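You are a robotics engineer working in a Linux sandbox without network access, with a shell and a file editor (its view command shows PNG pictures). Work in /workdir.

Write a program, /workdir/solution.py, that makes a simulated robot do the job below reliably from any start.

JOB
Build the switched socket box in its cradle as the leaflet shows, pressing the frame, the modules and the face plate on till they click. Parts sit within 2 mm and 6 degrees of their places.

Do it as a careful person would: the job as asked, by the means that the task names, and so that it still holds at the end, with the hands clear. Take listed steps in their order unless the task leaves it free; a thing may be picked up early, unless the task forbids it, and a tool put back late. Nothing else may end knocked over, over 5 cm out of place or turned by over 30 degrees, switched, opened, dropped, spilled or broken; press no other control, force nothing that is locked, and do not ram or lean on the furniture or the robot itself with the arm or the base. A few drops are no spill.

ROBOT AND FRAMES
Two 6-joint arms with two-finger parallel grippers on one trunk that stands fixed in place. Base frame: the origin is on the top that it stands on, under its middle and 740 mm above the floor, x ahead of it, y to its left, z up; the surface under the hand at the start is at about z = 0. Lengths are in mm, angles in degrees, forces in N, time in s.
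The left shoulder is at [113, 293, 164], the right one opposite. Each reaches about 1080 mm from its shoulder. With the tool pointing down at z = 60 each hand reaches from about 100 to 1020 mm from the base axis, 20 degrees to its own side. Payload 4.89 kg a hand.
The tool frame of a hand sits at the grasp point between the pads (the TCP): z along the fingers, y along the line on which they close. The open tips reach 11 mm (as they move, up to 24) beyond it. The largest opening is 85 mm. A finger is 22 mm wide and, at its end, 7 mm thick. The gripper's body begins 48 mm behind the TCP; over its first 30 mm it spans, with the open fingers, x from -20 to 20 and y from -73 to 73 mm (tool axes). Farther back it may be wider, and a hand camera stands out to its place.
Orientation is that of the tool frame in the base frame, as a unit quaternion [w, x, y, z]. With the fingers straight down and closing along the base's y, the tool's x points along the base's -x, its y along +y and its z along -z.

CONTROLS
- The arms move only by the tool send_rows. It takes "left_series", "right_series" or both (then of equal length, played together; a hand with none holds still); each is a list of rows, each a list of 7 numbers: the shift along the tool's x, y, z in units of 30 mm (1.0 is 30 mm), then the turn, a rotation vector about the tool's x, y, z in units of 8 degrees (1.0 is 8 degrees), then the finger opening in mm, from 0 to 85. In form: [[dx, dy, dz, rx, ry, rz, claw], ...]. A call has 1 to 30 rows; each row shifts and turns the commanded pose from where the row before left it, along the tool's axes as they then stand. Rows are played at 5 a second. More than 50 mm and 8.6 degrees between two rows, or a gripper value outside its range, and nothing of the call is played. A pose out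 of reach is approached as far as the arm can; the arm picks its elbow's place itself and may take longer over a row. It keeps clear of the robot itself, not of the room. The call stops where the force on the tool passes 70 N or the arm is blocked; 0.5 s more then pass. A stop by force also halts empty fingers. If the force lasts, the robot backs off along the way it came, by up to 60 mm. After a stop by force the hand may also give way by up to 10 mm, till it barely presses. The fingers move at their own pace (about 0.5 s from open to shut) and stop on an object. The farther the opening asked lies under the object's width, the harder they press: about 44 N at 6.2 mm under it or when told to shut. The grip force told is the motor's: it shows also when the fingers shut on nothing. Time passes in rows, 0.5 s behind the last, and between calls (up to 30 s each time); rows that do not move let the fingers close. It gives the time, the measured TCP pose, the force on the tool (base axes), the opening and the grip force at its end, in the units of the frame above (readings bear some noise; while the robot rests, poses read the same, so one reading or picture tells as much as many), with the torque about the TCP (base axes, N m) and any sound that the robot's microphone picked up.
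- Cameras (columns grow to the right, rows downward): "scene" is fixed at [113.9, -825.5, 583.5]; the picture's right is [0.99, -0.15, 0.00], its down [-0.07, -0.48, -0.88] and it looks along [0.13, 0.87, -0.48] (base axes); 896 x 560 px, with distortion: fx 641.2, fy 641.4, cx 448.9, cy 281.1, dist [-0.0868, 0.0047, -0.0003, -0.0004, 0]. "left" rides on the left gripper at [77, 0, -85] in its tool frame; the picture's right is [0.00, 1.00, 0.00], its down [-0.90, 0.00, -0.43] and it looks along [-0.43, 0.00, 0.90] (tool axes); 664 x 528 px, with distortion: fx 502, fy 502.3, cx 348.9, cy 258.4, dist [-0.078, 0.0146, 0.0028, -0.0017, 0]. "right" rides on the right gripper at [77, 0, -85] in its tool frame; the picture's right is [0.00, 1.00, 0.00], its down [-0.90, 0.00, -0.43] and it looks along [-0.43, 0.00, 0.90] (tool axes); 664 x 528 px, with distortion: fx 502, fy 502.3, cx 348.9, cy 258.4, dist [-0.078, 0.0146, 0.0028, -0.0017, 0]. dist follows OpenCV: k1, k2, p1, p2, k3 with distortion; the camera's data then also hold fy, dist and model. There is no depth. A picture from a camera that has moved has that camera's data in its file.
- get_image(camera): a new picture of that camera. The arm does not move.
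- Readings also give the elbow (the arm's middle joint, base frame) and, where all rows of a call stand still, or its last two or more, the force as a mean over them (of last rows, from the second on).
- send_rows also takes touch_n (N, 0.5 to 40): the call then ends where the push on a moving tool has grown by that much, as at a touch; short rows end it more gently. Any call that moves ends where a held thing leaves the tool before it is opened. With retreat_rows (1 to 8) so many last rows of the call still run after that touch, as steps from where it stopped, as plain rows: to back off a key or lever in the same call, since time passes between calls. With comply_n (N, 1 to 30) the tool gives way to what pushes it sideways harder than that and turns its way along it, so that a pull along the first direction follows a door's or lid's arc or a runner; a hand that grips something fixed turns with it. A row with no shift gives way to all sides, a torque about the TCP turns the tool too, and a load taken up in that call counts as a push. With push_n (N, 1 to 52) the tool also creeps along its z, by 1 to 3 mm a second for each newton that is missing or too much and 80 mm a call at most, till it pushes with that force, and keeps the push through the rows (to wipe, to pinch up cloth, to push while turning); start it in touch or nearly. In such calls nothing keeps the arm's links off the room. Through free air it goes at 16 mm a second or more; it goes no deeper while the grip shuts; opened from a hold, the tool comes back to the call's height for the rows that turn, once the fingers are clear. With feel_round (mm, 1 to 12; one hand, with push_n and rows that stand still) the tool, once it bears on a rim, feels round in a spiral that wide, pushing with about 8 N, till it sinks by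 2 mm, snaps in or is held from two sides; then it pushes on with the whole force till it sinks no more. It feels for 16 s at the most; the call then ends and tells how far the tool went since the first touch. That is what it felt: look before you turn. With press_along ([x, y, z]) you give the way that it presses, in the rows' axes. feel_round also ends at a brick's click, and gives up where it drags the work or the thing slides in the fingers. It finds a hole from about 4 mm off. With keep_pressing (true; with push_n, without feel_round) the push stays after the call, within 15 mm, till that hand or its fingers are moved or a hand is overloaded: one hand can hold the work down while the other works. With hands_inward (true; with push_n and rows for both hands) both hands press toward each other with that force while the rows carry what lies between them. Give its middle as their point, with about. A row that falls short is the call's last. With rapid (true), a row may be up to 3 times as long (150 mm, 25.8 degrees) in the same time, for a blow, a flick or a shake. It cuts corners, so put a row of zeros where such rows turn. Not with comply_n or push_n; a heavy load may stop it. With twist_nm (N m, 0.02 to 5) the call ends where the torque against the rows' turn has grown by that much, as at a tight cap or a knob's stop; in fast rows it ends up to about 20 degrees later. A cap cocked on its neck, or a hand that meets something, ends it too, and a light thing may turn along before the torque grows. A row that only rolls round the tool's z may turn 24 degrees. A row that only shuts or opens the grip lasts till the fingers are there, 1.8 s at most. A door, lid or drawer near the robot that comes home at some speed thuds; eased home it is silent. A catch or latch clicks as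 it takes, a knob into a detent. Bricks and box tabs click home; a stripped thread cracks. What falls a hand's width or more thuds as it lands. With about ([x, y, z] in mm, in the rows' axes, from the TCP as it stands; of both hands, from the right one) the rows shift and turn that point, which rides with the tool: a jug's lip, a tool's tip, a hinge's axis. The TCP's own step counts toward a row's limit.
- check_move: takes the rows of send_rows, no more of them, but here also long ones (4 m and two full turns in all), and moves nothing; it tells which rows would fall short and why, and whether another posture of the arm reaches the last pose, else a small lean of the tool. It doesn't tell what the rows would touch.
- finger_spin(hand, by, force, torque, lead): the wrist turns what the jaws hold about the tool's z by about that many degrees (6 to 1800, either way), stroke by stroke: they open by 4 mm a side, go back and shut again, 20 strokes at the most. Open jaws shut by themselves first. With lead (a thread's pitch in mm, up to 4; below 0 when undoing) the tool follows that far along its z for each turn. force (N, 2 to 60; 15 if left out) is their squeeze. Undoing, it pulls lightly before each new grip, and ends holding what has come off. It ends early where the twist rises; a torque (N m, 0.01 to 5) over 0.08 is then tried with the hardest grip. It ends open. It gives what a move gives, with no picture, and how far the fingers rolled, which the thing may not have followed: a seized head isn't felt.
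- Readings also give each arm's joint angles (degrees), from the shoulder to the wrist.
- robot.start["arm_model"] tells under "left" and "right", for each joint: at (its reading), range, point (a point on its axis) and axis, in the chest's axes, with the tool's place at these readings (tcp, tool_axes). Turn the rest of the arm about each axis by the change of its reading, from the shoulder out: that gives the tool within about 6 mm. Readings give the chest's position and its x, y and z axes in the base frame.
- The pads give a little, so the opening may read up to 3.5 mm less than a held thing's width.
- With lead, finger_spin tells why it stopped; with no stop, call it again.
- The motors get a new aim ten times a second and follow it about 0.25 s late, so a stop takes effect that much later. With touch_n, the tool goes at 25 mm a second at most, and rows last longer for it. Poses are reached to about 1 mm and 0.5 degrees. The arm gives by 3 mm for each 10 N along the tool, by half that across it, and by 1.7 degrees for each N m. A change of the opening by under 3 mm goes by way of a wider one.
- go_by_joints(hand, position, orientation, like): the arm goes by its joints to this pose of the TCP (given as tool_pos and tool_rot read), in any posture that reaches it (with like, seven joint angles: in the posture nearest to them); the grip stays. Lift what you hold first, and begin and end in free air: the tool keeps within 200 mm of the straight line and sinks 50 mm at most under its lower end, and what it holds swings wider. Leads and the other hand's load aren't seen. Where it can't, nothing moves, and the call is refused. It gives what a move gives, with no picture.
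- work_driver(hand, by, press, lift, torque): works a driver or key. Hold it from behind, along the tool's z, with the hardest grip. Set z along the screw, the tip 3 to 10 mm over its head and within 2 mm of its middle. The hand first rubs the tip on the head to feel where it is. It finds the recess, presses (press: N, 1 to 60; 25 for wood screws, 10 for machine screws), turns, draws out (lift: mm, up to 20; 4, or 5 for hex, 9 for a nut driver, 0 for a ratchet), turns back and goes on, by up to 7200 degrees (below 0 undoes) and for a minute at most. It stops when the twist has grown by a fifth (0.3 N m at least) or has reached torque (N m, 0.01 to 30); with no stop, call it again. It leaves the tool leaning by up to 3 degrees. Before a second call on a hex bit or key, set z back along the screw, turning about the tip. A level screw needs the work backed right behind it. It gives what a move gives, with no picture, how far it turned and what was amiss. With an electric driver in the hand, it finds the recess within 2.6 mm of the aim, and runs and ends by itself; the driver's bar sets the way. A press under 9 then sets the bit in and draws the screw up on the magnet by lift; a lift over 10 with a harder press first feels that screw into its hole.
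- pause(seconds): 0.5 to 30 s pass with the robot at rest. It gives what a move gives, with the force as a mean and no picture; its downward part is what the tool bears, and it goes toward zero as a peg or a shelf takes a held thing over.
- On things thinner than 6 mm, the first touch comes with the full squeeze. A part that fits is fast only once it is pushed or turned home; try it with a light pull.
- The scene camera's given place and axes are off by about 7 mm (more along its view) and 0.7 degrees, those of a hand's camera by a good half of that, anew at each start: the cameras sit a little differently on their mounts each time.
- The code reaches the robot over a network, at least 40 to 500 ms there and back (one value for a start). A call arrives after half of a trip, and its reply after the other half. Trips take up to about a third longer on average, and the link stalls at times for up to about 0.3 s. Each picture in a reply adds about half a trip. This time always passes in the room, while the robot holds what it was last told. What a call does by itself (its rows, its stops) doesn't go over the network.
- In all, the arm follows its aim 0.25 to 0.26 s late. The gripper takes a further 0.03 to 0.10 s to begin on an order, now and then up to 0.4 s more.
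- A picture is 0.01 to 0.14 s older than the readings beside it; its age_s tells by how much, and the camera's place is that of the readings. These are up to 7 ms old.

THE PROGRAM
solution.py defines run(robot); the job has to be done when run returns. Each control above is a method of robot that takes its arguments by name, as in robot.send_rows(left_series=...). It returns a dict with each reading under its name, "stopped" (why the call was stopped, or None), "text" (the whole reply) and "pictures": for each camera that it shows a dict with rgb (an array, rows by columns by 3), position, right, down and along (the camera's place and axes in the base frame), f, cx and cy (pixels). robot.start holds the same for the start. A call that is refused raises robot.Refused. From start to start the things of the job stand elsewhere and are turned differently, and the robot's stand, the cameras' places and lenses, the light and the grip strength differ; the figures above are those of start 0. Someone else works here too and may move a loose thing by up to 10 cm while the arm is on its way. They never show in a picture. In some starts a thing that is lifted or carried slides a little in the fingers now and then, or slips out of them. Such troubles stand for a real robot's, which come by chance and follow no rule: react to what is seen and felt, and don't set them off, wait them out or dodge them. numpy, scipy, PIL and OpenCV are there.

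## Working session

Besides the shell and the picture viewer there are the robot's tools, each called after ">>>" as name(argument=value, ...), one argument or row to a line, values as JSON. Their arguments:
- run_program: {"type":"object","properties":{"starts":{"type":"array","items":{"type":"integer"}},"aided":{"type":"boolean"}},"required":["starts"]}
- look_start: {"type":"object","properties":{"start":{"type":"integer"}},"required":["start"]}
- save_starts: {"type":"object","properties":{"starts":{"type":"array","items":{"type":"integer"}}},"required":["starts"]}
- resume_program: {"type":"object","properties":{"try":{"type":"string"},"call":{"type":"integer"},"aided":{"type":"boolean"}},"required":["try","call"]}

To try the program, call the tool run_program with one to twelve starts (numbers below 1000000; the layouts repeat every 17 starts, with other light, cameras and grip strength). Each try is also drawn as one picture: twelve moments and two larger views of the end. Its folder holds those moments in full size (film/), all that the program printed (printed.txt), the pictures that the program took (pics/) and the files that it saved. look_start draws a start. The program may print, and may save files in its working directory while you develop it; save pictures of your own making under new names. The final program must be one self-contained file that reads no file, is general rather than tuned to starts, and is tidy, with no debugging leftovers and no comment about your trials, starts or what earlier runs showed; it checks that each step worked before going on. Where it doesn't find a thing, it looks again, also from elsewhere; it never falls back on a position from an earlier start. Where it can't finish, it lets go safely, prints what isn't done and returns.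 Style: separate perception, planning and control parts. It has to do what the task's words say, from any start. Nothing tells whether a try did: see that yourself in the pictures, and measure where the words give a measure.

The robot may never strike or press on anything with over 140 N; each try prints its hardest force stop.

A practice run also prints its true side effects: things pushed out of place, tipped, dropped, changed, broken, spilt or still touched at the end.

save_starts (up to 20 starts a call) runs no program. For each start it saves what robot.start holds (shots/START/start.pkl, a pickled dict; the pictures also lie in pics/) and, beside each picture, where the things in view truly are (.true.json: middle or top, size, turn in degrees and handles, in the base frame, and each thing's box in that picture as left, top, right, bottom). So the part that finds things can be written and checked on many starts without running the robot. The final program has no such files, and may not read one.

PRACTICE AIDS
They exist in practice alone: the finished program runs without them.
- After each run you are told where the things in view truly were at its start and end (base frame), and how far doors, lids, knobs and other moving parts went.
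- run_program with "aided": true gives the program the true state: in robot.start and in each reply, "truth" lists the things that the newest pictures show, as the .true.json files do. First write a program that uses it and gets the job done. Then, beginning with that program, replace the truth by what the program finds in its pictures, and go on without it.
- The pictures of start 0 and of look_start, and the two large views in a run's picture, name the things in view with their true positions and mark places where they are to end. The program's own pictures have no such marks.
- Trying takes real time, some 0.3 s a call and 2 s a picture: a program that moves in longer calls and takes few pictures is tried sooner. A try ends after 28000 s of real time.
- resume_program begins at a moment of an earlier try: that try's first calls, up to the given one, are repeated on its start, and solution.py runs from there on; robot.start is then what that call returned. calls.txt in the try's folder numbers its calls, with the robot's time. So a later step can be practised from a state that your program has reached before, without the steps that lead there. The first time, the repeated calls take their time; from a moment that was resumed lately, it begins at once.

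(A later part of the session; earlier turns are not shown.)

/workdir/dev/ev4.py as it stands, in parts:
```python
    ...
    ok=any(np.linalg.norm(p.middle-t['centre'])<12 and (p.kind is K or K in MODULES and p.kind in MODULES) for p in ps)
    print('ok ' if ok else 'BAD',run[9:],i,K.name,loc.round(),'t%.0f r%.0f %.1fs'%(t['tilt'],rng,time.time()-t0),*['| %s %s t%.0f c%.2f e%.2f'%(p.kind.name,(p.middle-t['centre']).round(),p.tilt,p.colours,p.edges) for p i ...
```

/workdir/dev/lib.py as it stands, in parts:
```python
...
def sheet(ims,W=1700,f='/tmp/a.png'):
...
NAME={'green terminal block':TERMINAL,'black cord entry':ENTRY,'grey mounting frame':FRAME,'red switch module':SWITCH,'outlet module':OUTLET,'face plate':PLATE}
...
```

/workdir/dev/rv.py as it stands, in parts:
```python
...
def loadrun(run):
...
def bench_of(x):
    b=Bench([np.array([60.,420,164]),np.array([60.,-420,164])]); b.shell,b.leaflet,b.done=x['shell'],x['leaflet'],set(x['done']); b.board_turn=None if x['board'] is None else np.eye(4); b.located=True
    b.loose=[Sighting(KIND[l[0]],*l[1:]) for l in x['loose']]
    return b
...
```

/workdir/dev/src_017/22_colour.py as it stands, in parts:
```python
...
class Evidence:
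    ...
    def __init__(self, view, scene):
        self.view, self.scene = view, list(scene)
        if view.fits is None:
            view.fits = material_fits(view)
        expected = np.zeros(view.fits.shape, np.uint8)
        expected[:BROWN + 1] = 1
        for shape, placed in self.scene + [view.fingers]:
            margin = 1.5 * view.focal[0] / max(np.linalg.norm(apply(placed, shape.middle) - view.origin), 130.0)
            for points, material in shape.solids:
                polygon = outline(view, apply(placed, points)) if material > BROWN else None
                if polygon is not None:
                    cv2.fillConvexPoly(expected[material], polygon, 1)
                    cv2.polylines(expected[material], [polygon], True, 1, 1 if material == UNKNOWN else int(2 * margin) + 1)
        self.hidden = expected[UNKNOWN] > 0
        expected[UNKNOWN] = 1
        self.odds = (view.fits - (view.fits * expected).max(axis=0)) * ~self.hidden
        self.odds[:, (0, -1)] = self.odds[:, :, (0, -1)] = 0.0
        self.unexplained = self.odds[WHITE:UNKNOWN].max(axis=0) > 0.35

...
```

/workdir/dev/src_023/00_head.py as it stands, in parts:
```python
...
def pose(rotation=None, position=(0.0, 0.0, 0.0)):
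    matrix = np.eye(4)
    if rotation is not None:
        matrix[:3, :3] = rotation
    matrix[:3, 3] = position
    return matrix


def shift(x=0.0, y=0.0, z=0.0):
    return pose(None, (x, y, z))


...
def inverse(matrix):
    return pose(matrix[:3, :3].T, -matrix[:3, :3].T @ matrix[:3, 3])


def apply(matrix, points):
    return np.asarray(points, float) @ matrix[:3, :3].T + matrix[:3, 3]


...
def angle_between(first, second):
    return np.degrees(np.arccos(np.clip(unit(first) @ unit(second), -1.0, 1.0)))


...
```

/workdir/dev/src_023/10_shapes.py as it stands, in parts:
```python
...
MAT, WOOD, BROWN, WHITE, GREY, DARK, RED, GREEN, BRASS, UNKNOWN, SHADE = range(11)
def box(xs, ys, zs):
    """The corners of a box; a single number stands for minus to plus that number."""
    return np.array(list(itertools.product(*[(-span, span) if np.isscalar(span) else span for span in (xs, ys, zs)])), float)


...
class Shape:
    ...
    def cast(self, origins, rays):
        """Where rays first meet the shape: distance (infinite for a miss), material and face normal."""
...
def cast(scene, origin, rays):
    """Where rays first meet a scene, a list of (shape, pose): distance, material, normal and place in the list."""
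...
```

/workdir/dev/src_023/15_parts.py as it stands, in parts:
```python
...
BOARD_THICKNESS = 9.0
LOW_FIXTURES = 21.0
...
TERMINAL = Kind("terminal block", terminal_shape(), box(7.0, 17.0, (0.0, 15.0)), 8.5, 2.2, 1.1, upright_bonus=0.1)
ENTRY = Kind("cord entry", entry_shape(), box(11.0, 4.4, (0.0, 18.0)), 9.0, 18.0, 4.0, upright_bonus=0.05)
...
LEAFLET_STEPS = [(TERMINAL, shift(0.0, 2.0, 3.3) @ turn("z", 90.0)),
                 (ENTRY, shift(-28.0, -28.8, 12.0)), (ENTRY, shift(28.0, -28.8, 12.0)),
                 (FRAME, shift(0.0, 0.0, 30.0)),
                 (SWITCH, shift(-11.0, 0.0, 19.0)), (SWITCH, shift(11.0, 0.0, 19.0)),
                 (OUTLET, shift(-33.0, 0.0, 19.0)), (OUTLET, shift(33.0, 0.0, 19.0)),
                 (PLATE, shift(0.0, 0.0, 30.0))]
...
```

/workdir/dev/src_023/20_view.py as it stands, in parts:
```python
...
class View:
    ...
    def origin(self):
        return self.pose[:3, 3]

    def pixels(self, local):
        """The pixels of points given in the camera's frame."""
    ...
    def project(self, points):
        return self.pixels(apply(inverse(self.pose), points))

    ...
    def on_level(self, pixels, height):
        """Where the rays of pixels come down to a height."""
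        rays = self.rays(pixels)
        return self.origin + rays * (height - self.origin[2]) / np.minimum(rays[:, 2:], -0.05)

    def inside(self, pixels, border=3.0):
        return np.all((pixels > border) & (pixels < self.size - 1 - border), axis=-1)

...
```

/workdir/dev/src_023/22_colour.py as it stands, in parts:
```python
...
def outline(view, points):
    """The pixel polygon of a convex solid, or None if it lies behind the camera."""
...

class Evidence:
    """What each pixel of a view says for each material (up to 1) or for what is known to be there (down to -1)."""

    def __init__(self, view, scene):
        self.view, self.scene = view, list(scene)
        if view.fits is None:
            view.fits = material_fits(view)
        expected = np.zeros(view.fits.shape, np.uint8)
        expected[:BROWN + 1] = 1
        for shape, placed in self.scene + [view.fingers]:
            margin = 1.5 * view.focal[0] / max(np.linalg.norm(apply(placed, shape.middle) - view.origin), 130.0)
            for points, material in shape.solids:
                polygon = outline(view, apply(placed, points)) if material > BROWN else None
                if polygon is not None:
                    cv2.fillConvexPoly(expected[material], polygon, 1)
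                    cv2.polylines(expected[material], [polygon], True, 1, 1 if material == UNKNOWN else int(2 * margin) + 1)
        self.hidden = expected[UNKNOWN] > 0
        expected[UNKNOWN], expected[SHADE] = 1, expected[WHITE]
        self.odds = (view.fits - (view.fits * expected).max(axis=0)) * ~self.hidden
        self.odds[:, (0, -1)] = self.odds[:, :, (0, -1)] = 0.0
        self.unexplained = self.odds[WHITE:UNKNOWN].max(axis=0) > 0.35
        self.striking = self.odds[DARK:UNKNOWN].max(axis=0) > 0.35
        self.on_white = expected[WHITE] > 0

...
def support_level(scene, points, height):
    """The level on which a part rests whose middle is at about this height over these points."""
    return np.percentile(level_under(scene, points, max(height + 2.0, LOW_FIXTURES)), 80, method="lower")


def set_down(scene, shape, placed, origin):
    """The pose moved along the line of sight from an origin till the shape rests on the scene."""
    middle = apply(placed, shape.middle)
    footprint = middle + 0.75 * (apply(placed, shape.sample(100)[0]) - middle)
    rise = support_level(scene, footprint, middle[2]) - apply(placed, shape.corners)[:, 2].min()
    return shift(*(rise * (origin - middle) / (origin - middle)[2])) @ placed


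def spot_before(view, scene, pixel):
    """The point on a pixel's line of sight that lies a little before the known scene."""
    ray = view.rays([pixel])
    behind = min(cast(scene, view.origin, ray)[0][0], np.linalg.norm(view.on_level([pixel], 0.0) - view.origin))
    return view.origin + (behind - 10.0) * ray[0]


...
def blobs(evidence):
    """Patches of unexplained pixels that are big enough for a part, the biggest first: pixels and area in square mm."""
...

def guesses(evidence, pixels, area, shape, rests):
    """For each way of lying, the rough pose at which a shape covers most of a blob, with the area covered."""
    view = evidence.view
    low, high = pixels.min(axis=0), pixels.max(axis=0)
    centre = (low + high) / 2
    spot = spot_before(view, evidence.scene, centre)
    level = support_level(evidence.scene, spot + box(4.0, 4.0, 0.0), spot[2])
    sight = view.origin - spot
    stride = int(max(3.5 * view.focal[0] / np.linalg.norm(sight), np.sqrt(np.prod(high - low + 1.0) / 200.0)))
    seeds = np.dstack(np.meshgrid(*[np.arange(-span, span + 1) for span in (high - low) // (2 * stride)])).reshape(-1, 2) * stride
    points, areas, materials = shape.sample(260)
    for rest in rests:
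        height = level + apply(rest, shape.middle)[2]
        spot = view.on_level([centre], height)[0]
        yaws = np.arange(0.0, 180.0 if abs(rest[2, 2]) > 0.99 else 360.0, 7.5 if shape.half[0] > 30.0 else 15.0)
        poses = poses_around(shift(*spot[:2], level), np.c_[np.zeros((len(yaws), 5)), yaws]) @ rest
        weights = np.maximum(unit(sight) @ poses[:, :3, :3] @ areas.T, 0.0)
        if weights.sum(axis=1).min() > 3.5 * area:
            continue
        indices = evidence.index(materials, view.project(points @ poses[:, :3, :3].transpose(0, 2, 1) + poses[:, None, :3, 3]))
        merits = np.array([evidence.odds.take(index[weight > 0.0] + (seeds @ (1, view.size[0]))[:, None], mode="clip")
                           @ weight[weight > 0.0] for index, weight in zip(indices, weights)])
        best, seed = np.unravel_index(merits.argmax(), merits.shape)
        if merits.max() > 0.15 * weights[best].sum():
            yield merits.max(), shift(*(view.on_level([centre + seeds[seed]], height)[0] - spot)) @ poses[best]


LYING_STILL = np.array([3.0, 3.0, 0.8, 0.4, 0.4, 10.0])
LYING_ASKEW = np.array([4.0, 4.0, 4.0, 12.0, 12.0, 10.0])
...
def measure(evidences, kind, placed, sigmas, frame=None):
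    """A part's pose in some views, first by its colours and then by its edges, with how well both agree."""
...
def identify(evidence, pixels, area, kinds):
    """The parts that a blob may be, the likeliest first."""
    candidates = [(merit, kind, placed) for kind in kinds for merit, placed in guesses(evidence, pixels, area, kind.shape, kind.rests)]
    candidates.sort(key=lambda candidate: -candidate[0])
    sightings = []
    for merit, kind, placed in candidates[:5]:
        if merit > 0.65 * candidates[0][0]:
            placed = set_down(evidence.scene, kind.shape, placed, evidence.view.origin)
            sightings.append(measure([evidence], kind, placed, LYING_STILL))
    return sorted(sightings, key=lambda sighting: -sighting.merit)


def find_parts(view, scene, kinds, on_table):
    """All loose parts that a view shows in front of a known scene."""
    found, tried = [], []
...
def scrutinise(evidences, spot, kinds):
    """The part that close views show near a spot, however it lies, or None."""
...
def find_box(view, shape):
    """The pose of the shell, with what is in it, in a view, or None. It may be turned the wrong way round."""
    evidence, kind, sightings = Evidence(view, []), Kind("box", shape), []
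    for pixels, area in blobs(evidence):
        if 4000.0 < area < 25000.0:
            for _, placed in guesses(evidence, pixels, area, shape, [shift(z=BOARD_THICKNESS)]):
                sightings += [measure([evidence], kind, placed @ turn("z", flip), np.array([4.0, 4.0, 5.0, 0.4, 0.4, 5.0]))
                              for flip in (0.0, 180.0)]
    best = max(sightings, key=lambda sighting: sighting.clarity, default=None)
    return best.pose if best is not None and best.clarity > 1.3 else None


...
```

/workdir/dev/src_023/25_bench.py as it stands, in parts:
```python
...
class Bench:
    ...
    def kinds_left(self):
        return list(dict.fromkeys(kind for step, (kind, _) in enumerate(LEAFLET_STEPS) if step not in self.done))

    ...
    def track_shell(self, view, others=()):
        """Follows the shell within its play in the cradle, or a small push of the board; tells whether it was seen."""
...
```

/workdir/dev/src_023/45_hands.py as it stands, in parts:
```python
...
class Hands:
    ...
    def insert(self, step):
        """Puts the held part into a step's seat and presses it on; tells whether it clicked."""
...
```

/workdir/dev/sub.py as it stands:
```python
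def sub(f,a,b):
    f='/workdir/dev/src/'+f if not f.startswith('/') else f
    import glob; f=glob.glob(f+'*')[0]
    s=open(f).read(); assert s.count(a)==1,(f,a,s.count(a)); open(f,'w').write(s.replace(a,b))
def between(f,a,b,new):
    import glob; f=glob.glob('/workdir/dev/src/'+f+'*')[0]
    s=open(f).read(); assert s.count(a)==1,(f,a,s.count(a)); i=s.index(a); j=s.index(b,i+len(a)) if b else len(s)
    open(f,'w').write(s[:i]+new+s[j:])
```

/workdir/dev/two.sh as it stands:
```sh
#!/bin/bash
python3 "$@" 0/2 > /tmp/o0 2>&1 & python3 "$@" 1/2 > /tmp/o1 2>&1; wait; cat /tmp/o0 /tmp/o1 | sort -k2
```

```bash
cd /workdir/dev; sed -n 39,66p src/10_shapes.py; sed -n 104,121p src/10_shapes.py; python3 - <<'E'
from sub import *
sub('22','''        expected = np.zeros(view.fits.shape, np.uint8)
        expected[:BROWN + 1] = 1
        for shape, placed in self.scene + [view.fingers]:
            margin = 1.5 * view.focal[0] / max(np.linalg.norm(apply(placed, shape.middle) - view.origin), 130.0)
            for points, material in shape.solids:
                polygon = outline(view, apply(placed, points)) if material > BROWN else None
                if polygon is not None:
                    cv2.fillConvexPoly(expected[material], polygon, 1)
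                    cv2.polylines(expected[material], [polygon], True, 1, 1 if material == UNKNOWN else int(2 * margin) + 1)
        self.hidden''','''        expected = np.zeros(view.fits.shape, np.uint8)
        for shape, placed in self.scene + [view.fingers]:
            expected |= covered_by(view, shape, placed)
        expected[:BROWN + 1] = 1
        self.hidden''')
sub('22','''class Evidence:''','''def covered_by(view, shape, placed):
    """For each material but the ground's, the pixels at which a shape may show it. Level tops hide what lies under them."""
    layers = np.zeros(view.fits.shape, np.uint8)
    solids = [(apply(placed, points), material) for points, material in shape.solids if material > BROWN]
    for points, material in sorted(solids, key=lambda solid: solid[0][:, 2].max()):
        top, whole = outline(view, points[points[:, 2] > points[:, 2].max() - 0.5]), outline(view, points)
        for layer in layers[WHITE:UNKNOWN] if top is not None and material != UNKNOWN else ():
            cv2.fillConvexPoly(layer, top, 0)
        if whole is not None:
            cv2.fillConvexPoly(layers[material], whole, 1)
    margin = int(1.5 * view.focal[0] / max(np.linalg.norm(apply(placed, shape.middle) - view.origin), 130.0) + 0.5)
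    for material in {material for _, material in solids} - {UNKNOWN}:
        layers[material] = cv2.dilate(layers[material], cv2.getStructuringElement(cv2.MORPH_ELLIPSE, (2 * margin + 1,) * 2))
    return layers


class Evidence:''')
sub('22','''def guesses(evidence, pixels, area, shape, rests):
    """For each way of lying, the rough pose at which a shape covers most of a blob, with the area covered."""
    view = evidence.view
    low, high = pixels.min(axis=0), pixels.max(axis=0)
    centre = (low + high) / 2
    spot = spot_before(view, evidence.scene, centre)
    level = support_level(evidence.scene, spot + box(4.0, 4.0, 0.0), spot[2])
    sight = view.origin - spot
''','''def levels_behind(evidence, pixels):
    """The heights on which a blob may lie: the one behind its middle, and the high ledges that it hides."""
    view, scene = evidence.view, evidence.scene
    spot = spot_before(view, scene, (pixels.min(axis=0) + pixels.max(axis=0)) / 2)
    levels = [support_level(scene, spot + box(4.0, 4.0, 0.0), spot[2])]
    rays = view.rays(pixels[::len(pixels) // 300 + 1])
    distances, materials, faces = cast(scene, view.origin, rays)[:3]
    ledges = (faces[:, 2] > 0.9) & (materials != UNKNOWN) & np.isfinite(distances)
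    for height in np.sort(view.origin[2] + distances[ledges] * rays[ledges, 2])[:-4]:
        if height > max(levels[-1], LOW_FIXTURES) + 8.0:
            levels.append(height)
    return levels


def guesses(evidence, pixels, area, shape, rests, level):
    """For each way of lying on a level, the rough pose at which a shape covers most of a blob, with the area covered."""
    view = evidence.view
    low, high = pixels.min(axis=0), pixels.max(axis=0)
    centre = (low + high) / 2
    sight = view.origin - view.on_level([centre], level + 10.0)[0]
''')
sub('22','''    candidates = [(merit, kind, placed) for kind in kinds for merit, placed in guesses(evidence, pixels, area, kind.shape, kind.rests)]
    candidates.sort(key=lambda candidate: -candidate[0])
    sightings = []
    for merit, kind, placed in candidates[:5]:
        if merit > 0.65 * candidates[0][0]:
            placed = set_down(evidence.scene, kind.shape, placed, evidence.view.origin)
            sightings.append(measure([evidence], kind, placed, LYING_STILL))
''','''    sightings = []
    for level in levels_behind(evidence, pixels):
        candidates = [(merit, kind, placed) for kind in kinds for merit, placed in guesses(evidence, pixels, area, kind.shape, kind.rests, level)]
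        candidates.sort(key=lambda candidate: -candidate[0])
        for kind, placed in [(kind, placed) for merit, kind, placed in candidates[:5] if merit > 0.65 * candidates[0][0]]:
            if level > LOW_FIXTURES + 8.0:
                sightings.append(measure([evidence], kind, placed, LYING_ASKEW))
            else:
                sightings.append(measure([evidence], kind, set_down(evidence.scene, kind.shape, placed, evidence.view.origin), LYING_STILL))
''')
sub('22','''guesses(evidence, pixels, area, shape, [shift(z=BOARD_THICKNESS)]):''','''guesses(evidence, pixels, area, shape, [np.eye(4)], BOARD_THICKNESS):''')
E
time ./two.sh ev4.py 023 | cut -c1-190
```

```text
class Shape:
    """A rigid thing made of convex solids, each given by its corners and its material."""

    def __init__(self, solids, spacing=2.0):
        self.solids, self.spacing = solids, spacing
        self.corners = np.vstack([points for points, _ in solids])
        self.low, self.high = self.corners.min(axis=0), self.corners.max(axis=0)
        self.middle, self.half = (self.low + self.high) / 2, (self.high - self.low) / 2
        self.hulls = [ConvexHull(points) for points, _ in solids]
        planes = [hull.equations[np.unique(hull.equations.round(4) + 0.0, axis=0, return_index=True)[1]] for hull in self.hulls]
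        self.planes = np.vstack(planes)
        self.plane_solid = np.repeat(np.arange(len(solids)), [len(faces) for faces in planes])
        self.first_plane = np.searchsorted(self.plane_solid, np.arange(len(solids)))
        self.materials = np.array([material for _, material in solids])

    def cast(self, origins, rays):
        """Where rays first meet the shape: distance (infinite for a miss), material and face normal."""
        slopes = rays @ self.planes[:, :3].T + 1e-9
        distances = -(origins @ self.planes[:, :3].T + self.planes[:, 3]) / slopes
        entries = np.where(slopes < 0.0, distances, -np.inf)
        enter = np.maximum.reduceat(entries, self.first_plane, axis=1)
        leave = np.minimum.reduceat(np.where(slopes > 0.0, distances, np.inf), self.first_plane, axis=1)
        enter[(enter > leave) | (enter < 0.0)] = np.inf
        solid = enter.argmin(axis=1)
        face = np.where(self.plane_solid == solid[:, None], entries, -np.inf).argmax(axis=1)
        return enter.min(axis=1), self.materials[solid], self.planes[face, :3]

    @cached_property


def cast(scene, origin, rays):
    """Where rays first meet a scene, a list of (shape, pose): distance, material, normal and place in the list."""
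    distances, materials = np.full(len(rays), np.inf), np.full(len(rays), MAT)
    normals, owners = np.tile(UP, (len(rays), 1)), np.full(len(rays), -1)
    for owner, (shape, placed) in enumerate(scene):
        start, local = apply(inverse(placed), origin), rays @ placed[:3, :3] + 1e-9
        lows, highs = (shape.low - start) / local, (shape.high - start) / local
        enter, leave = np.minimum(lows, highs).max(axis=1), np.maximum(lows, highs).min(axis=1)
        near = np.flatnonzero((enter <= leave) & (leave > 0.0) & (enter < distances))
        if len(near):
            distance, material, normal = shape.cast(start, local[near])
            first = distance < distances[near]
            hit = near[first]
            distances[hit], materials[hit], owners[hit] = distance[first], material[first], owner
            normals[hit] = normal[first] @ placed[:3, :3].T
    return distances, materials, normals, owners
ok  223 166 frame [ 1. -2. 37.] t4 r256 1.1s | frame [-0.  1.  3.] t10 c0.70 e0.46
ok  223 169 frame [ 1. -2. 37.] t4 r193 1.1s | frame [0. 0. 0.] t4 c0.63 e0.58
ok  223 172 frame [ 1. -2. 37.] t4 r196 1.0s | frame [0. 0. 0.] t4 c0.61 e0.67
ok  226 166 frame [ 5. -4. 39.] t13 r253 0.8s | frame [-0. -1.  0.] t13 c0.55 e0.50
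ok  226 169 frame [ 5. -4. 39.] t13 r189 0.9s | frame [-0. -0.  1.] t12 c0.57 e0.73
ok  226 172 frame [ 5. -4. 39.] t13 r194 0.9s | frame [ 0. -1.  0.] t13 c0.53 e0.74
ok  228 165 frame [ 0. -0. 35.] t0 r188 1.1s | frame [ 0.  1. -1.] t0 c0.46 e0.57
ok  228 168 frame [ 0. -0. 35.] t0 r188 1.1s | frame [ 0.  0. -0.] t0 c0.51 e0.71
ok  229 166 frame [22. -5. 37.] t7 r255 1.1s | frame [-0. -0. -0.] t7 c0.71 e0.56
ok  229 169 frame [22. -5. 37.] t7 r191 0.9s | frame [-0. -0. -1.] t8 c0.66 e0.71
ok  229 172 frame [22. -5. 37.] t7 r195 0.9s | frame [-1.  0. -0.] t8 c0.71 e0.69
ok  233 158 frame [-18. -15.  34.] t0 r259 1.0s | frame [0. 0. 0.] t2 c0.71 e0.52
ok  233 161 frame [-18. -15.  34.] t0 r194 1.3s | frame [ 0.  0. -0.] t1 c0.57 e0.56
ok  233 164 frame [-18. -15.  34.] t0 r198 1.4s | frame [-1.  3.  1.] t179 c0.65 e0.40
ok  234 170 frame [20.  8. 34.] t0 r258 1.0s | frame [-1.  1.  3.] t1 c0.75 e0.57
ok  234 173 frame [20.  8. 34.] t0 r194 0.9s | frame [-0.  0. -0.] t0 c0.69 e0.65
ok  234 176 frame [20.  8. 34.] t0 r198 1.4s | frame [-0.  0. -0.] t0 c0.47 e0.66
ok  234 195 frame [ 1.  0. 35.] t0 r189 1.0s | frame [1. 0. 0.] t1 c0.58 e0.67
ok  234 198 frame [ 1.  0. 35.] t0 r190 0.9s | frame [1. 0. 0.] t0 c0.36 e0.68
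ok  235 173 frame [-1.  8. 37.] t4 r253 0.8s | frame [-0. -0.  1.] t2 c0.71 e0.59
ok  235 176 frame [-1.  8. 37.] t4 r191 0.9s | frame [-0. -0.  0.] t4 c0.68 e0.68
ok  235 179 frame [-1.  8. 37.] t4 r193 0.9s | frame [-0. -0. -0.] t4 c0.69 e0.67
ok  237 192 frame [ 2.  8. 39.] t13 r253 1.0s | frame [-1. -0.  2.] t8 c0.64 e0.68
ok  237 195 frame [ 2.  8. 39.] t13 r187 0.9s | frame [-0. -0. -0.] t12 c0.62 e0.77
ok  237 198 frame [ 2.  8. 39.] t13 r193 1.3s | frame [-1. -2.  1.] t10 c0.36 e0.53
ok  240 166 frame [-15.   9.  34.] t0 r258 0.9s | frame [-0.  0. -0.] t1 c0.73 e0.56
ok  240 169 frame [-15.   9.  34.] t0 r194 1.2s | frame [ 0.  0. -1.] t0 c0.62 e0.63
ok  240 172 frame [-15.   9.  34.] t0 r230 1.9s | frame [ 0.  1. -1.] t0 c0.47 e0.74
ok  240 321 switch [-27.  24.  52.] t0 r240 0.6s | switch [ 1. -0. -1.] t1 c0.66 e0.83
ok  240 324 switch [-27.  24.  52.] t0 r194 0.5s | switch [0. 0. 0.] t1 c0.62 e0.70
ok  240 327 switch [-27.  24.  52.] t0 r194 0.6s | switch [ 1.  1. -1.] t2 c0.52 e0.65
ok  240 387 switch [-31.  23.  52.] t0 r190 0.5s | switch [-0.  1. -1.] t0 c0.50 e0.79
ok  240 390 switch [-31.  23.  52.] t0 r199 0.5s | switch [ 0.  0. -0.] t1 c0.57 e0.64
ok  240 393 switch [-31.  24.  52.] t0 r196 0.6s | switch [ 0.  0. -1.] t1 c0.60 e0.70
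ok  240 578 outlet [-35.   0.  46.] t7 r180 0.7s | outlet [-0. -0.  1.] t6 c0.41 e0.83 | outlet [-1. -2.  3.] t8 c0.40 e0.76
ok  240 650 face plate [ 7. -8. 43.] t15 r251 0.5s | face plate [-1.  1.  2.] t14 c0.40 e0.75
ok  240 662 face plate [ 7. -8. 43.] t15 r252 0.5s | face plate [-2.  0.  2.] t15 c0.38 e0.67
ok  240 665 face plate [ 7. -8. 43.] t15 r261 0.5s | face plate [-1. -0.  1.] t15 c0.39 e0.81
BAD 224 236 switch [-5.  8. 47.] t83 r176 0.3s
BAD 224 239 switch [-5.  8. 47.] t83 r174 0.8s
BAD 224 242 switch [-5.  8. 47.] t83 r235 0.5s
BAD 224 450 outlet [41.  1. 46.] t47 r246 0.3s
BAD 224 465 outlet [41.  1. 46.] t47 r249 0.3s
BAD 224 468 outlet [41.  1. 46.] t47 r264 0.3s
BAD 228 200 switch [-27.  -2.  47.] t80 r188 0.7s
BAD 228 203 switch [-27.  -2.  47.] t80 r183 0.5s
BAD 233 571 switch [-21.   2.  47.] t75 r186 0.7s
BAD 233 574 switch [-21.   2.  47.] t75 r185 0.5s
BAD 233 633 switch [-15.   0.  43.] t49 r184 0.7s
BAD 233 636 switch [-15.   0.  43.] t49 r184 0.7s
BAD 233 639 switch [-15.   0.  43.] t49 r149 0.5s
BAD 234 354 outlet [-32.  -1.  42.] t25 r247 0.5s
BAD 234 411 outlet [-33.   1.  36.] t0 r186 0.4s
BAD 234 414 outlet [-33.   1.  36.] t0 r187 0.5s
BAD 234 451 outlet [33. -3. 46.] t17 r246 0.3s
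BAD 240 581 outlet [-35.   0.  46.] t7 r179 0.4s
BAD 240 614 outlet [33. -1. 46.] t7 r178 0.4s
BAD 240 617 outlet [33. -1. 46.] t7 r178 0.4s
BAD 240 625 outlet [33. -2. 33.] t0 r189 0.3s
BAD 240 628 outlet [33. -2. 33.] t0 r188 0.2s
real	0m41.288s
user	1m19.384s
sys	0m1.938s
```

```bash
cd /workdir/dev; cat > /tmp/c2.py <<'E'
import sys; sys.path.insert(0,'/workdir/dev')
from rv import *
ims=[]
for a in sys.argv[1:]:
    run,n=a.split(':'); n=int(n)
    R=loadrun('023_start'+run); x=R[n]; v=view(x); b=bench_of(x); e=Evidence(v,b.scene())
    c=v.project(apply(b.shell,(0,0,30))).astype(int); s=(slice(max(c[1]-130,0),c[1]+110),slice(max(c[0]-190,0),c[0]+190))
    im=v.rgb[s].clip(0,255).astype(np.uint8); o=np.dstack([np.clip(e.odds[WHITE],0,1)*255,e.unexplained*128,np.clip(e.odds[DARK],0,1)*255])[s].astype(np.uint8)
    im=cv2.resize(np.hstack([im,o]),None,fx=1.1,fy=1.1); cv2.putText(im,run+' %d'%n,(5,20),0,.7,(255,255,0),2); ims.append(im)
    for px,area in blobs(e):
        if np.linalg.norm(px.mean(0)-c)<200:
            print(a,px.mean(0).round(),round(area),np.round(levels_behind(e,px)),['%s t%.0f c%.2f e%.2f'%(p.kind.name,p.tilt,p.colours,p.edges) for p in identify(e,px,area,b.kinds_left())[:3]])
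sheet(ims,W=1690)
E
python3 /tmp/c2.py 224:236 224:239 224:450 228:200 233:571 233:633 234:354 240:581
```

```text
224:236 [332. 231.] 661 [27. 46.] []
224:236 [338. 229.] 442 [27. 46.] []
224:236 [352. 303.] 118 [12.] []
224:236 [386. 305.] 88 [12.] []
224:236 [386. 305.] 88 [12.] []
224:236 [315. 190.] 51 [12.] []
224:236 [315. 190.] 51 [12.] []
224:239 [373. 247.] 929 [12. 46.] ['outlet t81 c0.01 e0.48', 'outlet t83 c-0.04 e0.19', 'switch t83 c-0.20 e0.29']
224:239 [405. 257.] 199 [12. 46.] []
224:239 [296. 279.] 111 [12.] []
224:239 [296. 279.] 111 [12.] []
224:239 [334. 235.] 102 [12. 46.] []
224:239 [344. 266.] 100 [12.] []
224:239 [470. 234.] 71 [12.] []
224:239 [470. 234.] 71 [12.] []
224:450 [313. 290.] 575 [46.] []
228:200 [318. 321.] 537 [12. 46.] []
228:200 [313. 305.] 326 [12. 46.] []
228:200 [369. 288.] 188 [12. 46.] []
228:200 [369. 285.] 167 [12. 46.] []
228:200 [312. 210.] 132 [14.] []
228:200 [312. 210.] 132 [14.] []
233:571 [368. 398.] 1147 [9.] ['outlet t0 c0.67 e0.91']
233:571 [338. 342.] 370 [12. 46.] ['outlet t19 c-0.01 e0.11', 'outlet t0 c-0.03 e0.11']
233:571 [312. 209.] 145 [12.] []
233:571 [312. 209.] 145 [12.] []
233:571 [304. 264.] 138 [12. 46.] []
233:571 [334.  72.] 96 [46.] []
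233:571 [310. 254.] 92 [12. 46.] []
233:571 [322. 136.] 66 [12.] []
233:633 [371. 392.] 1140 [9.] ['outlet t0 c0.71 e0.90']
233:633 [349. 317.] 366 [12.] []
233:633 [349. 317.] 366 [12.] []
233:633 [315. 201.] 137 [12.] []
233:633 [315. 201.] 137 [12.] []
233:633 [296. 273.] 101 [46.] []
233:633 [305.  63.] 55 [46.] []
234:354 [234. 421.] 2332 [9.] ['face plate t0 c0.93 e0.91', 'face plate t180 c0.60 e0.44']
234:354 [227. 277.] 207 [12.] []
234:354 [349. 225.] 139 [46.] []
240:581 [366. 324.] 652 [ 9. 46.] ['outlet t81 c0.06 e0.11']
```

View /tmp/a.png

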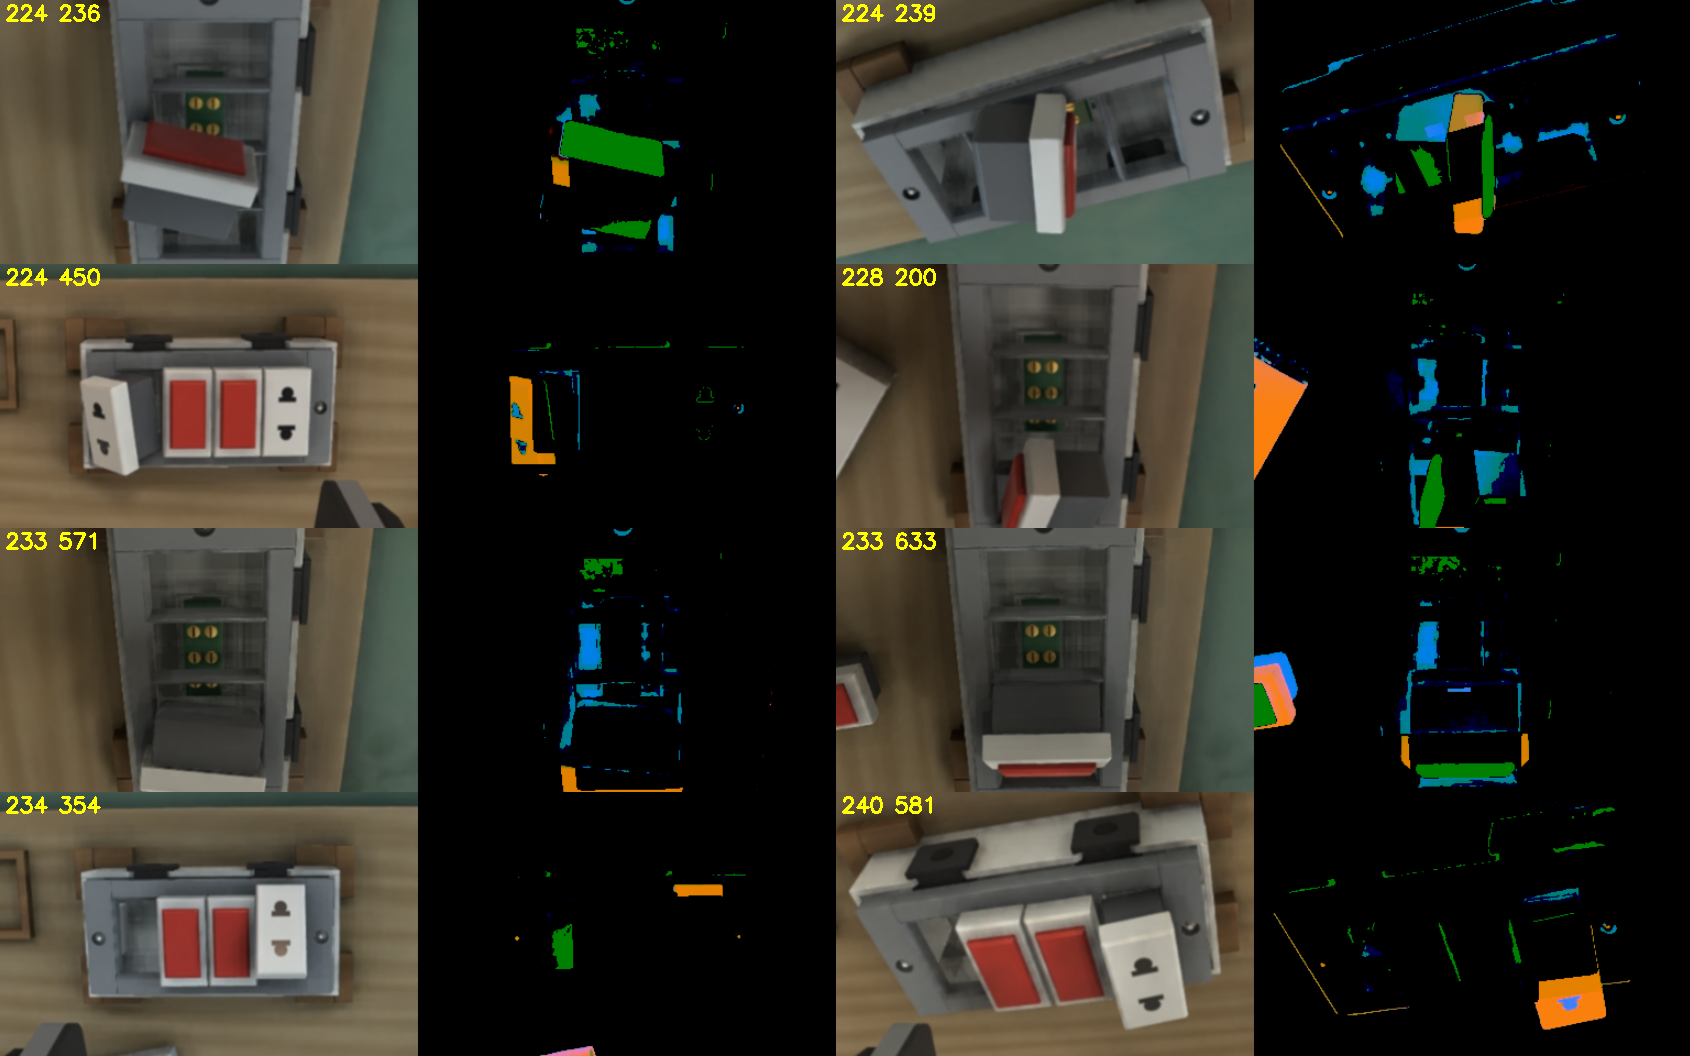

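```bash
cd /workdir/dev; python3 - <<'E'
from sub import *
between('22','def covered_by(','class Evidence:','''def paint(layers, view, shape, placed):
    """Marks for each material the pixels at which a shape may show it. What is white lies in shade under the frame."""
    margin = 1.5 * view.focal[0] / max(np.linalg.norm(apply(placed, shape.middle) - view.origin), 130.0)
    for points, material in shape.solids:
        if material == GREY:
            frame = np.vstack([points for points, material in shape.solids if material == GREY])
            top = outline(view, apply(placed, frame[frame[:, 2] > frame[:, 2].max() - 0.5]))
            if top is not None:
                cv2.fillConvexPoly(layers[WHITE], top, 0)
        polygon = outline(view, apply(placed, points)) if material > BROWN else None
        for layer in () if polygon is None else (WHITE, SHADE) if material == WHITE else (material,):
            cv2.fillConvexPoly(layers[layer], polygon, 1)
            cv2.polylines(layers[layer], [polygon], True, 1, 1 if material == UNKNOWN else int(2 * margin) + 1)


''')
sub('22','''        for shape, placed in self.scene + [view.fingers]:
            expected |= covered_by(view, shape, placed)
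        expected[:BROWN + 1] = 1
''','''        expected[:BROWN + 1] = 1
        for shape, placed in self.scene + [view.fingers]:
            paint(expected, view, shape, placed)
''')
sub('22','expected[UNKNOWN], expected[SHADE] = 1, expected[WHITE]','expected[UNKNOWN] = 1')
sub('22','self.on_white = expected[WHITE] > 0','self.on_white = expected[SHADE] > 0')
E
sed -n '/^def paint/,/def index/p' src/22_colour.py | tail -20
time ./two.sh ev4.py 023 | grep -v "ok .* frame" | cut -c1-190
```

```text
class Evidence:
    """What each pixel of a view says for each material (up to 1) or for what is known to be there (down to -1)."""

    def __init__(self, view, scene):
        self.view, self.scene = view, list(scene)
        if view.fits is None:
            view.fits = material_fits(view)
        expected = np.zeros(view.fits.shape, np.uint8)
        expected[:BROWN + 1] = 1
        for shape, placed in self.scene + [view.fingers]:
            paint(expected, view, shape, placed)
        self.hidden = expected[UNKNOWN] > 0
        expected[UNKNOWN] = 1
        self.odds = (view.fits - (view.fits * expected).max(axis=0)) * ~self.hidden
        self.odds[:, (0, -1)] = self.odds[:, :, (0, -1)] = 0.0
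        self.unexplained = self.odds[WHITE:UNKNOWN].max(axis=0) > 0.35
        self.striking = self.odds[DARK:UNKNOWN].max(axis=0) > 0.35
        self.on_white = expected[SHADE] > 0

    def index(self, materials, pixels):
ok  224 236 switch [-5.  8. 47.] t83 r176 1.1s | switch [ 1.  1. -3.] t80 c0.27 e0.67 | switch [ 1.  1. -3.] t80 c0.27 e0.67
ok  224 239 switch [-5.  8. 47.] t83 r174 1.7s | switch [-1.  0.  0.] t84 c0.23 e0.65
ok  224 242 switch [-5.  8. 47.] t83 r235 0.8s | switch [-1.  1. -1.] t74 c0.47 e0.57
ok  224 450 outlet [41.  1. 46.] t47 r246 0.5s | outlet [-1. -5.  5.] t9 c0.41 e0.27
ok  224 465 outlet [41.  1. 46.] t47 r249 0.6s | outlet [ 0. -6.  5.] t3 c0.42 e0.30
ok  228 200 switch [-27.  -2.  47.] t80 r188 1.4s | switch [ 1.  1. -2.] t79 c0.32 e0.56 | switch [ 1.  1. -3.] t79 c0.32 e0.57
ok  233 574 switch [-21.   2.  47.] t75 r185 0.9s | switch [-0. -0. -0.] t76 c0.19 e0.62
ok  233 633 switch [-15.   0.  43.] t49 r184 1.0s | outlet [  0. -10.   6.] t71 c0.19 e0.61
ok  233 639 switch [-15.   0.  43.] t49 r149 1.5s | switch [ 4. -5.  2.] t68 c0.15 e0.70 | switch [  0.  15. -25.] t0 c0.36 e0.19
ok  234 414 outlet [-33.   1.  36.] t0 r187 1.1s | outlet [-1. -2.  6.] t9 c0.50 e0.48
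ok  234 451 outlet [33. -3. 46.] t17 r246 0.6s | outlet [-0.  1.  1.] t17 c0.74 e1.00
ok  240 321 switch [-27.  24.  52.] t0 r240 0.7s | switch [-0.  0.  1.] t1 c0.81 e0.83 | switch [-0. -0.  1.] t0 c0.82 e0.83
ok  240 324 switch [-27.  24.  52.] t0 r194 0.9s | switch [0. 0. 1.] t1 c0.74 e0.69
ok  240 327 switch [-27.  24.  52.] t0 r194 0.7s | switch [ 1.  1. -0.] t2 c0.59 e0.63
ok  240 387 switch [-31.  23.  52.] t0 r190 0.6s | switch [-0.  1. -1.] t0 c0.54 e0.81
ok  240 390 switch [-31.  23.  52.] t0 r199 0.7s | switch [ 0.  0. -0.] t1 c0.57 e0.65
ok  240 393 switch [-31.  24.  52.] t0 r196 0.6s | switch [-0. -0.  0.] t0 c0.70 e0.71
ok  240 578 outlet [-35.   0.  46.] t7 r180 0.7s | outlet [-0. -0.  1.] t6 c0.55 e0.85
ok  240 581 outlet [-35.   0.  46.] t7 r179 0.8s | outlet [-2. -0.  2.] t7 c0.62 e0.83
ok  240 614 outlet [33. -1. 46.] t7 r178 0.6s | outlet [-1.  0.  1.] t7 c0.74 e0.86
ok  240 617 outlet [33. -1. 46.] t7 r178 0.9s | outlet [-5. -1.  5.] t5 c0.52 e0.69
ok  240 650 face plate [ 7. -8. 43.] t15 r251 0.6s | face plate [-1.  1.  3.] t15 c0.42 e0.65
ok  240 662 face plate [ 7. -8. 43.] t15 r252 0.6s | face plate [-0. -0.  1.] t15 c0.42 e0.86
BAD 224 468 outlet [41.  1. 46.] t47 r264 0.3s
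BAD 228 203 switch [-27.  -2.  47.] t80 r183 1.4s
BAD 233 571 switch [-21.   2.  47.] t75 r186 0.8s
BAD 233 636 switch [-15.   0.  43.] t49 r184 2.1s
BAD 234 354 outlet [-32.  -1.  42.] t25 r247 0.9s | outlet [ -2.   1. -25.] t0 c0.76 e0.57
BAD 234 411 outlet [-33.   1.  36.] t0 r186 0.7s | outlet [ -8.  14. -19.] t0 c0.69 e0.45
BAD 240 625 outlet [33. -2. 33.] t0 r189 0.7s | outlet [ -0.  10. -16.] t0 c0.51 e0.52
BAD 240 628 outlet [33. -2. 33.] t0 r188 0.5s | outlet [ 13.   5. -16.] t0 c0.77 e0.57
BAD 240 665 face plate [ 7. -8. 43.] t15 r261 0.5s | face plate [-13.  -3.  12.] t11 c0.22 e0.39
real	0m51.856s
user	1m38.615s
sys	0m2.066s
```

```bash
cd /workdir/dev; cat > ev5.py <<'E'
# parts lying on the box: scrutinise on pairs of close views
from rv import *
k,n=map(int,sys.argv[-1].split('/')); cs=[]
for d in sorted(glob.glob('/workdir/runs/%s*'%sys.argv[1])):
    run=os.path.basename(d); R=loadrun(run); seen=[]; ns=sorted(R)
    for i,j in zip(ns,ns[1:]):
        x,y=R[i],R[j]
        if j-i>5 or x['board'] is None or x['hold'] or y['hold'] or len(x['done'])<3 or min(x['opening'],y['opening'])<84: continue
        if not any('shell' in t['name'] and t['tilt']<2 for t in x['truth']): continue
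        b=bench_of(x)
        for t in x['truth']:
            if t['name'] not in NAME: continue
            K=NAME[t['name']]; loc=apply(inverse(b.shell),t['centre'])
            if np.any(np.abs(loc[:2])>(75,45)) or loc[2]<15 or K in (TERMINAL,ENTRY): continue
            if any(kk is K and np.linalg.norm(apply(s,K.shape.middle)-loc)<3 for j,(kk,s) in enumerate(LEAFLET_STEPS) if j in b.done or np.linalg.norm(apply(s,K.shape.middle)-loc)<1.5): continue
            vs=[view(x),view(y)]
            if not all(v.inside(v.project(t['centre']),60) and np.linalg.norm(v.origin-t['centre'])<215 for v in vs) or angle_between(vs[0].pose[:3,2],vs[1].pose[:3,2])<20: continue
            if sum(np.linalg.norm(s-t['centre'])<2 for s in seen)>=2: continue
            seen.append(np.array(t['centre'])); cs.append((run,i,j,x,y,t,loc))
for run,i,j,x,y,t,loc in cs[k::n]:
    b=bench_of(y); vs=[view(x),view(y)]; t0=time.time(); K=NAME[t['name']]; b.track_shell(vs[1])
    p=scrutinise([Evidence(v,b.scene()) for v in vs],np.array(t['centre'])+(4,-4,4),b.kinds_left())
    ok=p is not None and np.linalg.norm(p.middle-t['centre'])<2.5 and abs(p.tilt-t['tilt'])<8 and p.kind is K and p.colours>.1 and p.edges>.45
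    print('ok ' if ok else 'BAD',run[9:],i,j,K.name,loc.round(),'t%.0f %.1fs'%(t['tilt'],time.time()-t0),p and '| %s %s t%.0f c%.2f e%.2f'%(p.kind.name,(p.middle-t['centre']).round(),p.tilt,p.colours,p.edges),flush=True)
E
time ./two.sh ev5.py 023 | cut -c1-190
```

```text
ok  223 169 172 frame [ 1. -2. 37.] t4 6.2s | frame [0. 0. 0.] t4 c0.62 e0.64
ok  224 236 239 switch [-5.  8. 47.] t83 5.3s | switch [ 0. -0.  1.] t83 c0.24 e0.60
ok  226 169 172 frame [ 5. -4. 39.] t13 5.0s | frame [-0. -0.  1.] t13 c0.54 e0.73
ok  228 165 168 frame [ 0. -0. 35.] t0 5.2s | frame [ 0.  0. -0.] t0 c0.49 e0.63
ok  228 200 203 switch [-27.  -2.  47.] t80 5.8s | switch [ 1. -1.  0.] t79 c0.16 e0.50
ok  229 169 172 frame [22. -5. 37.] t7 4.9s | frame [-0. -0. -1.] t8 c0.68 e0.69
ok  229 257 260 frame [22. -5. 37.] t7 4.9s | frame [0. 0. 2.] t7 c0.68 e0.50
ok  233 161 164 frame [-18. -15.  34.] t0 5.0s | frame [ 0.  0. -0.] t0 c0.63 e0.54
ok  233 249 252 frame [-18. -15.  34.] t0 5.0s | frame [-1. -0. -1.] t0 c0.71 e0.53
ok  233 571 574 switch [-21.   2.  47.] t75 4.7s | switch [ 0.  0. -0.] t75 c0.14 e0.59
ok  233 633 636 switch [-15.   0.  43.] t49 6.2s | switch [-0. -0.  1.] t50 c0.34 e0.70
ok  233 639 642 switch [-15.   0.  43.] t49 4.4s | switch [-0. -1.  1.] t50 c0.58 e0.65
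ok  234 173 176 frame [20.  8. 34.] t0 5.1s | frame [-0.  0. -0.] t0 c0.57 e0.66
ok  234 195 198 frame [ 1.  0. 35.] t0 5.4s | frame [ 0.  0. -0.] t0 c0.46 e0.67
ok  234 411 414 outlet [-33.   1.  36.] t0 4.0s | outlet [-0.  0.  1.] t1 c0.68 e0.82
ok  235 176 179 frame [-1.  8. 37.] t4 5.4s | frame [-0.  0. -0.] t4 c0.68 e0.68
ok  237 195 198 frame [ 2.  8. 39.] t13 5.1s | frame [-0. -0. -0.] t12 c0.49 e0.74
ok  240 324 327 switch [-27.  24.  52.] t0 2.2s | switch [ 1.  1. -0.] t2 c0.66 e0.64
ok  240 387 390 switch [-31.  23.  52.] t0 2.2s | switch [-0. -0.  0.] t1 c0.56 e0.68
ok  240 393 396 switch [-31.  24.  52.] t0 2.9s | switch [-0.  0. -0.] t0 c0.55 e0.66
ok  240 578 581 outlet [-35.   0.  46.] t7 4.0s | outlet [-0. -0.  1.] t7 c0.59 e0.81
ok  240 614 617 outlet [33. -1. 46.] t7 3.9s | outlet [-0.  0.  0.] t7 c0.68 e0.73
ok  240 625 628 outlet [33. -2. 33.] t0 3.3s | outlet [ 0. -0. -0.] t1 c0.48 e0.94
BAD 223 257 260 frame [ 1. -2. 37.] t4 6.5s | frame [ 4. -2. -2.] t4 c0.61 e0.45
BAD 226 258 261 frame [ 5. -4. 39.] t13 6.2s | frame [-7. -0.  8.] t12 c0.49 e0.44
BAD 235 264 267 frame [-1.  8. 37.] t4 5.1s | frame [-1. -1.  4.] t3 c0.66 e0.43
BAD 240 257 260 frame [-15.   9.  34.] t0 5.5s | frame [ 2. -4. -4.] t0 c0.65 e0.46
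BAD 240 260 263 frame [-15.   9.  34.] t0 6.8s | frame [ 1. -2. -4.] t4 c0.49 e0.24
real	1m43.817s
user	3m19.793s
sys	0m4.717s
```

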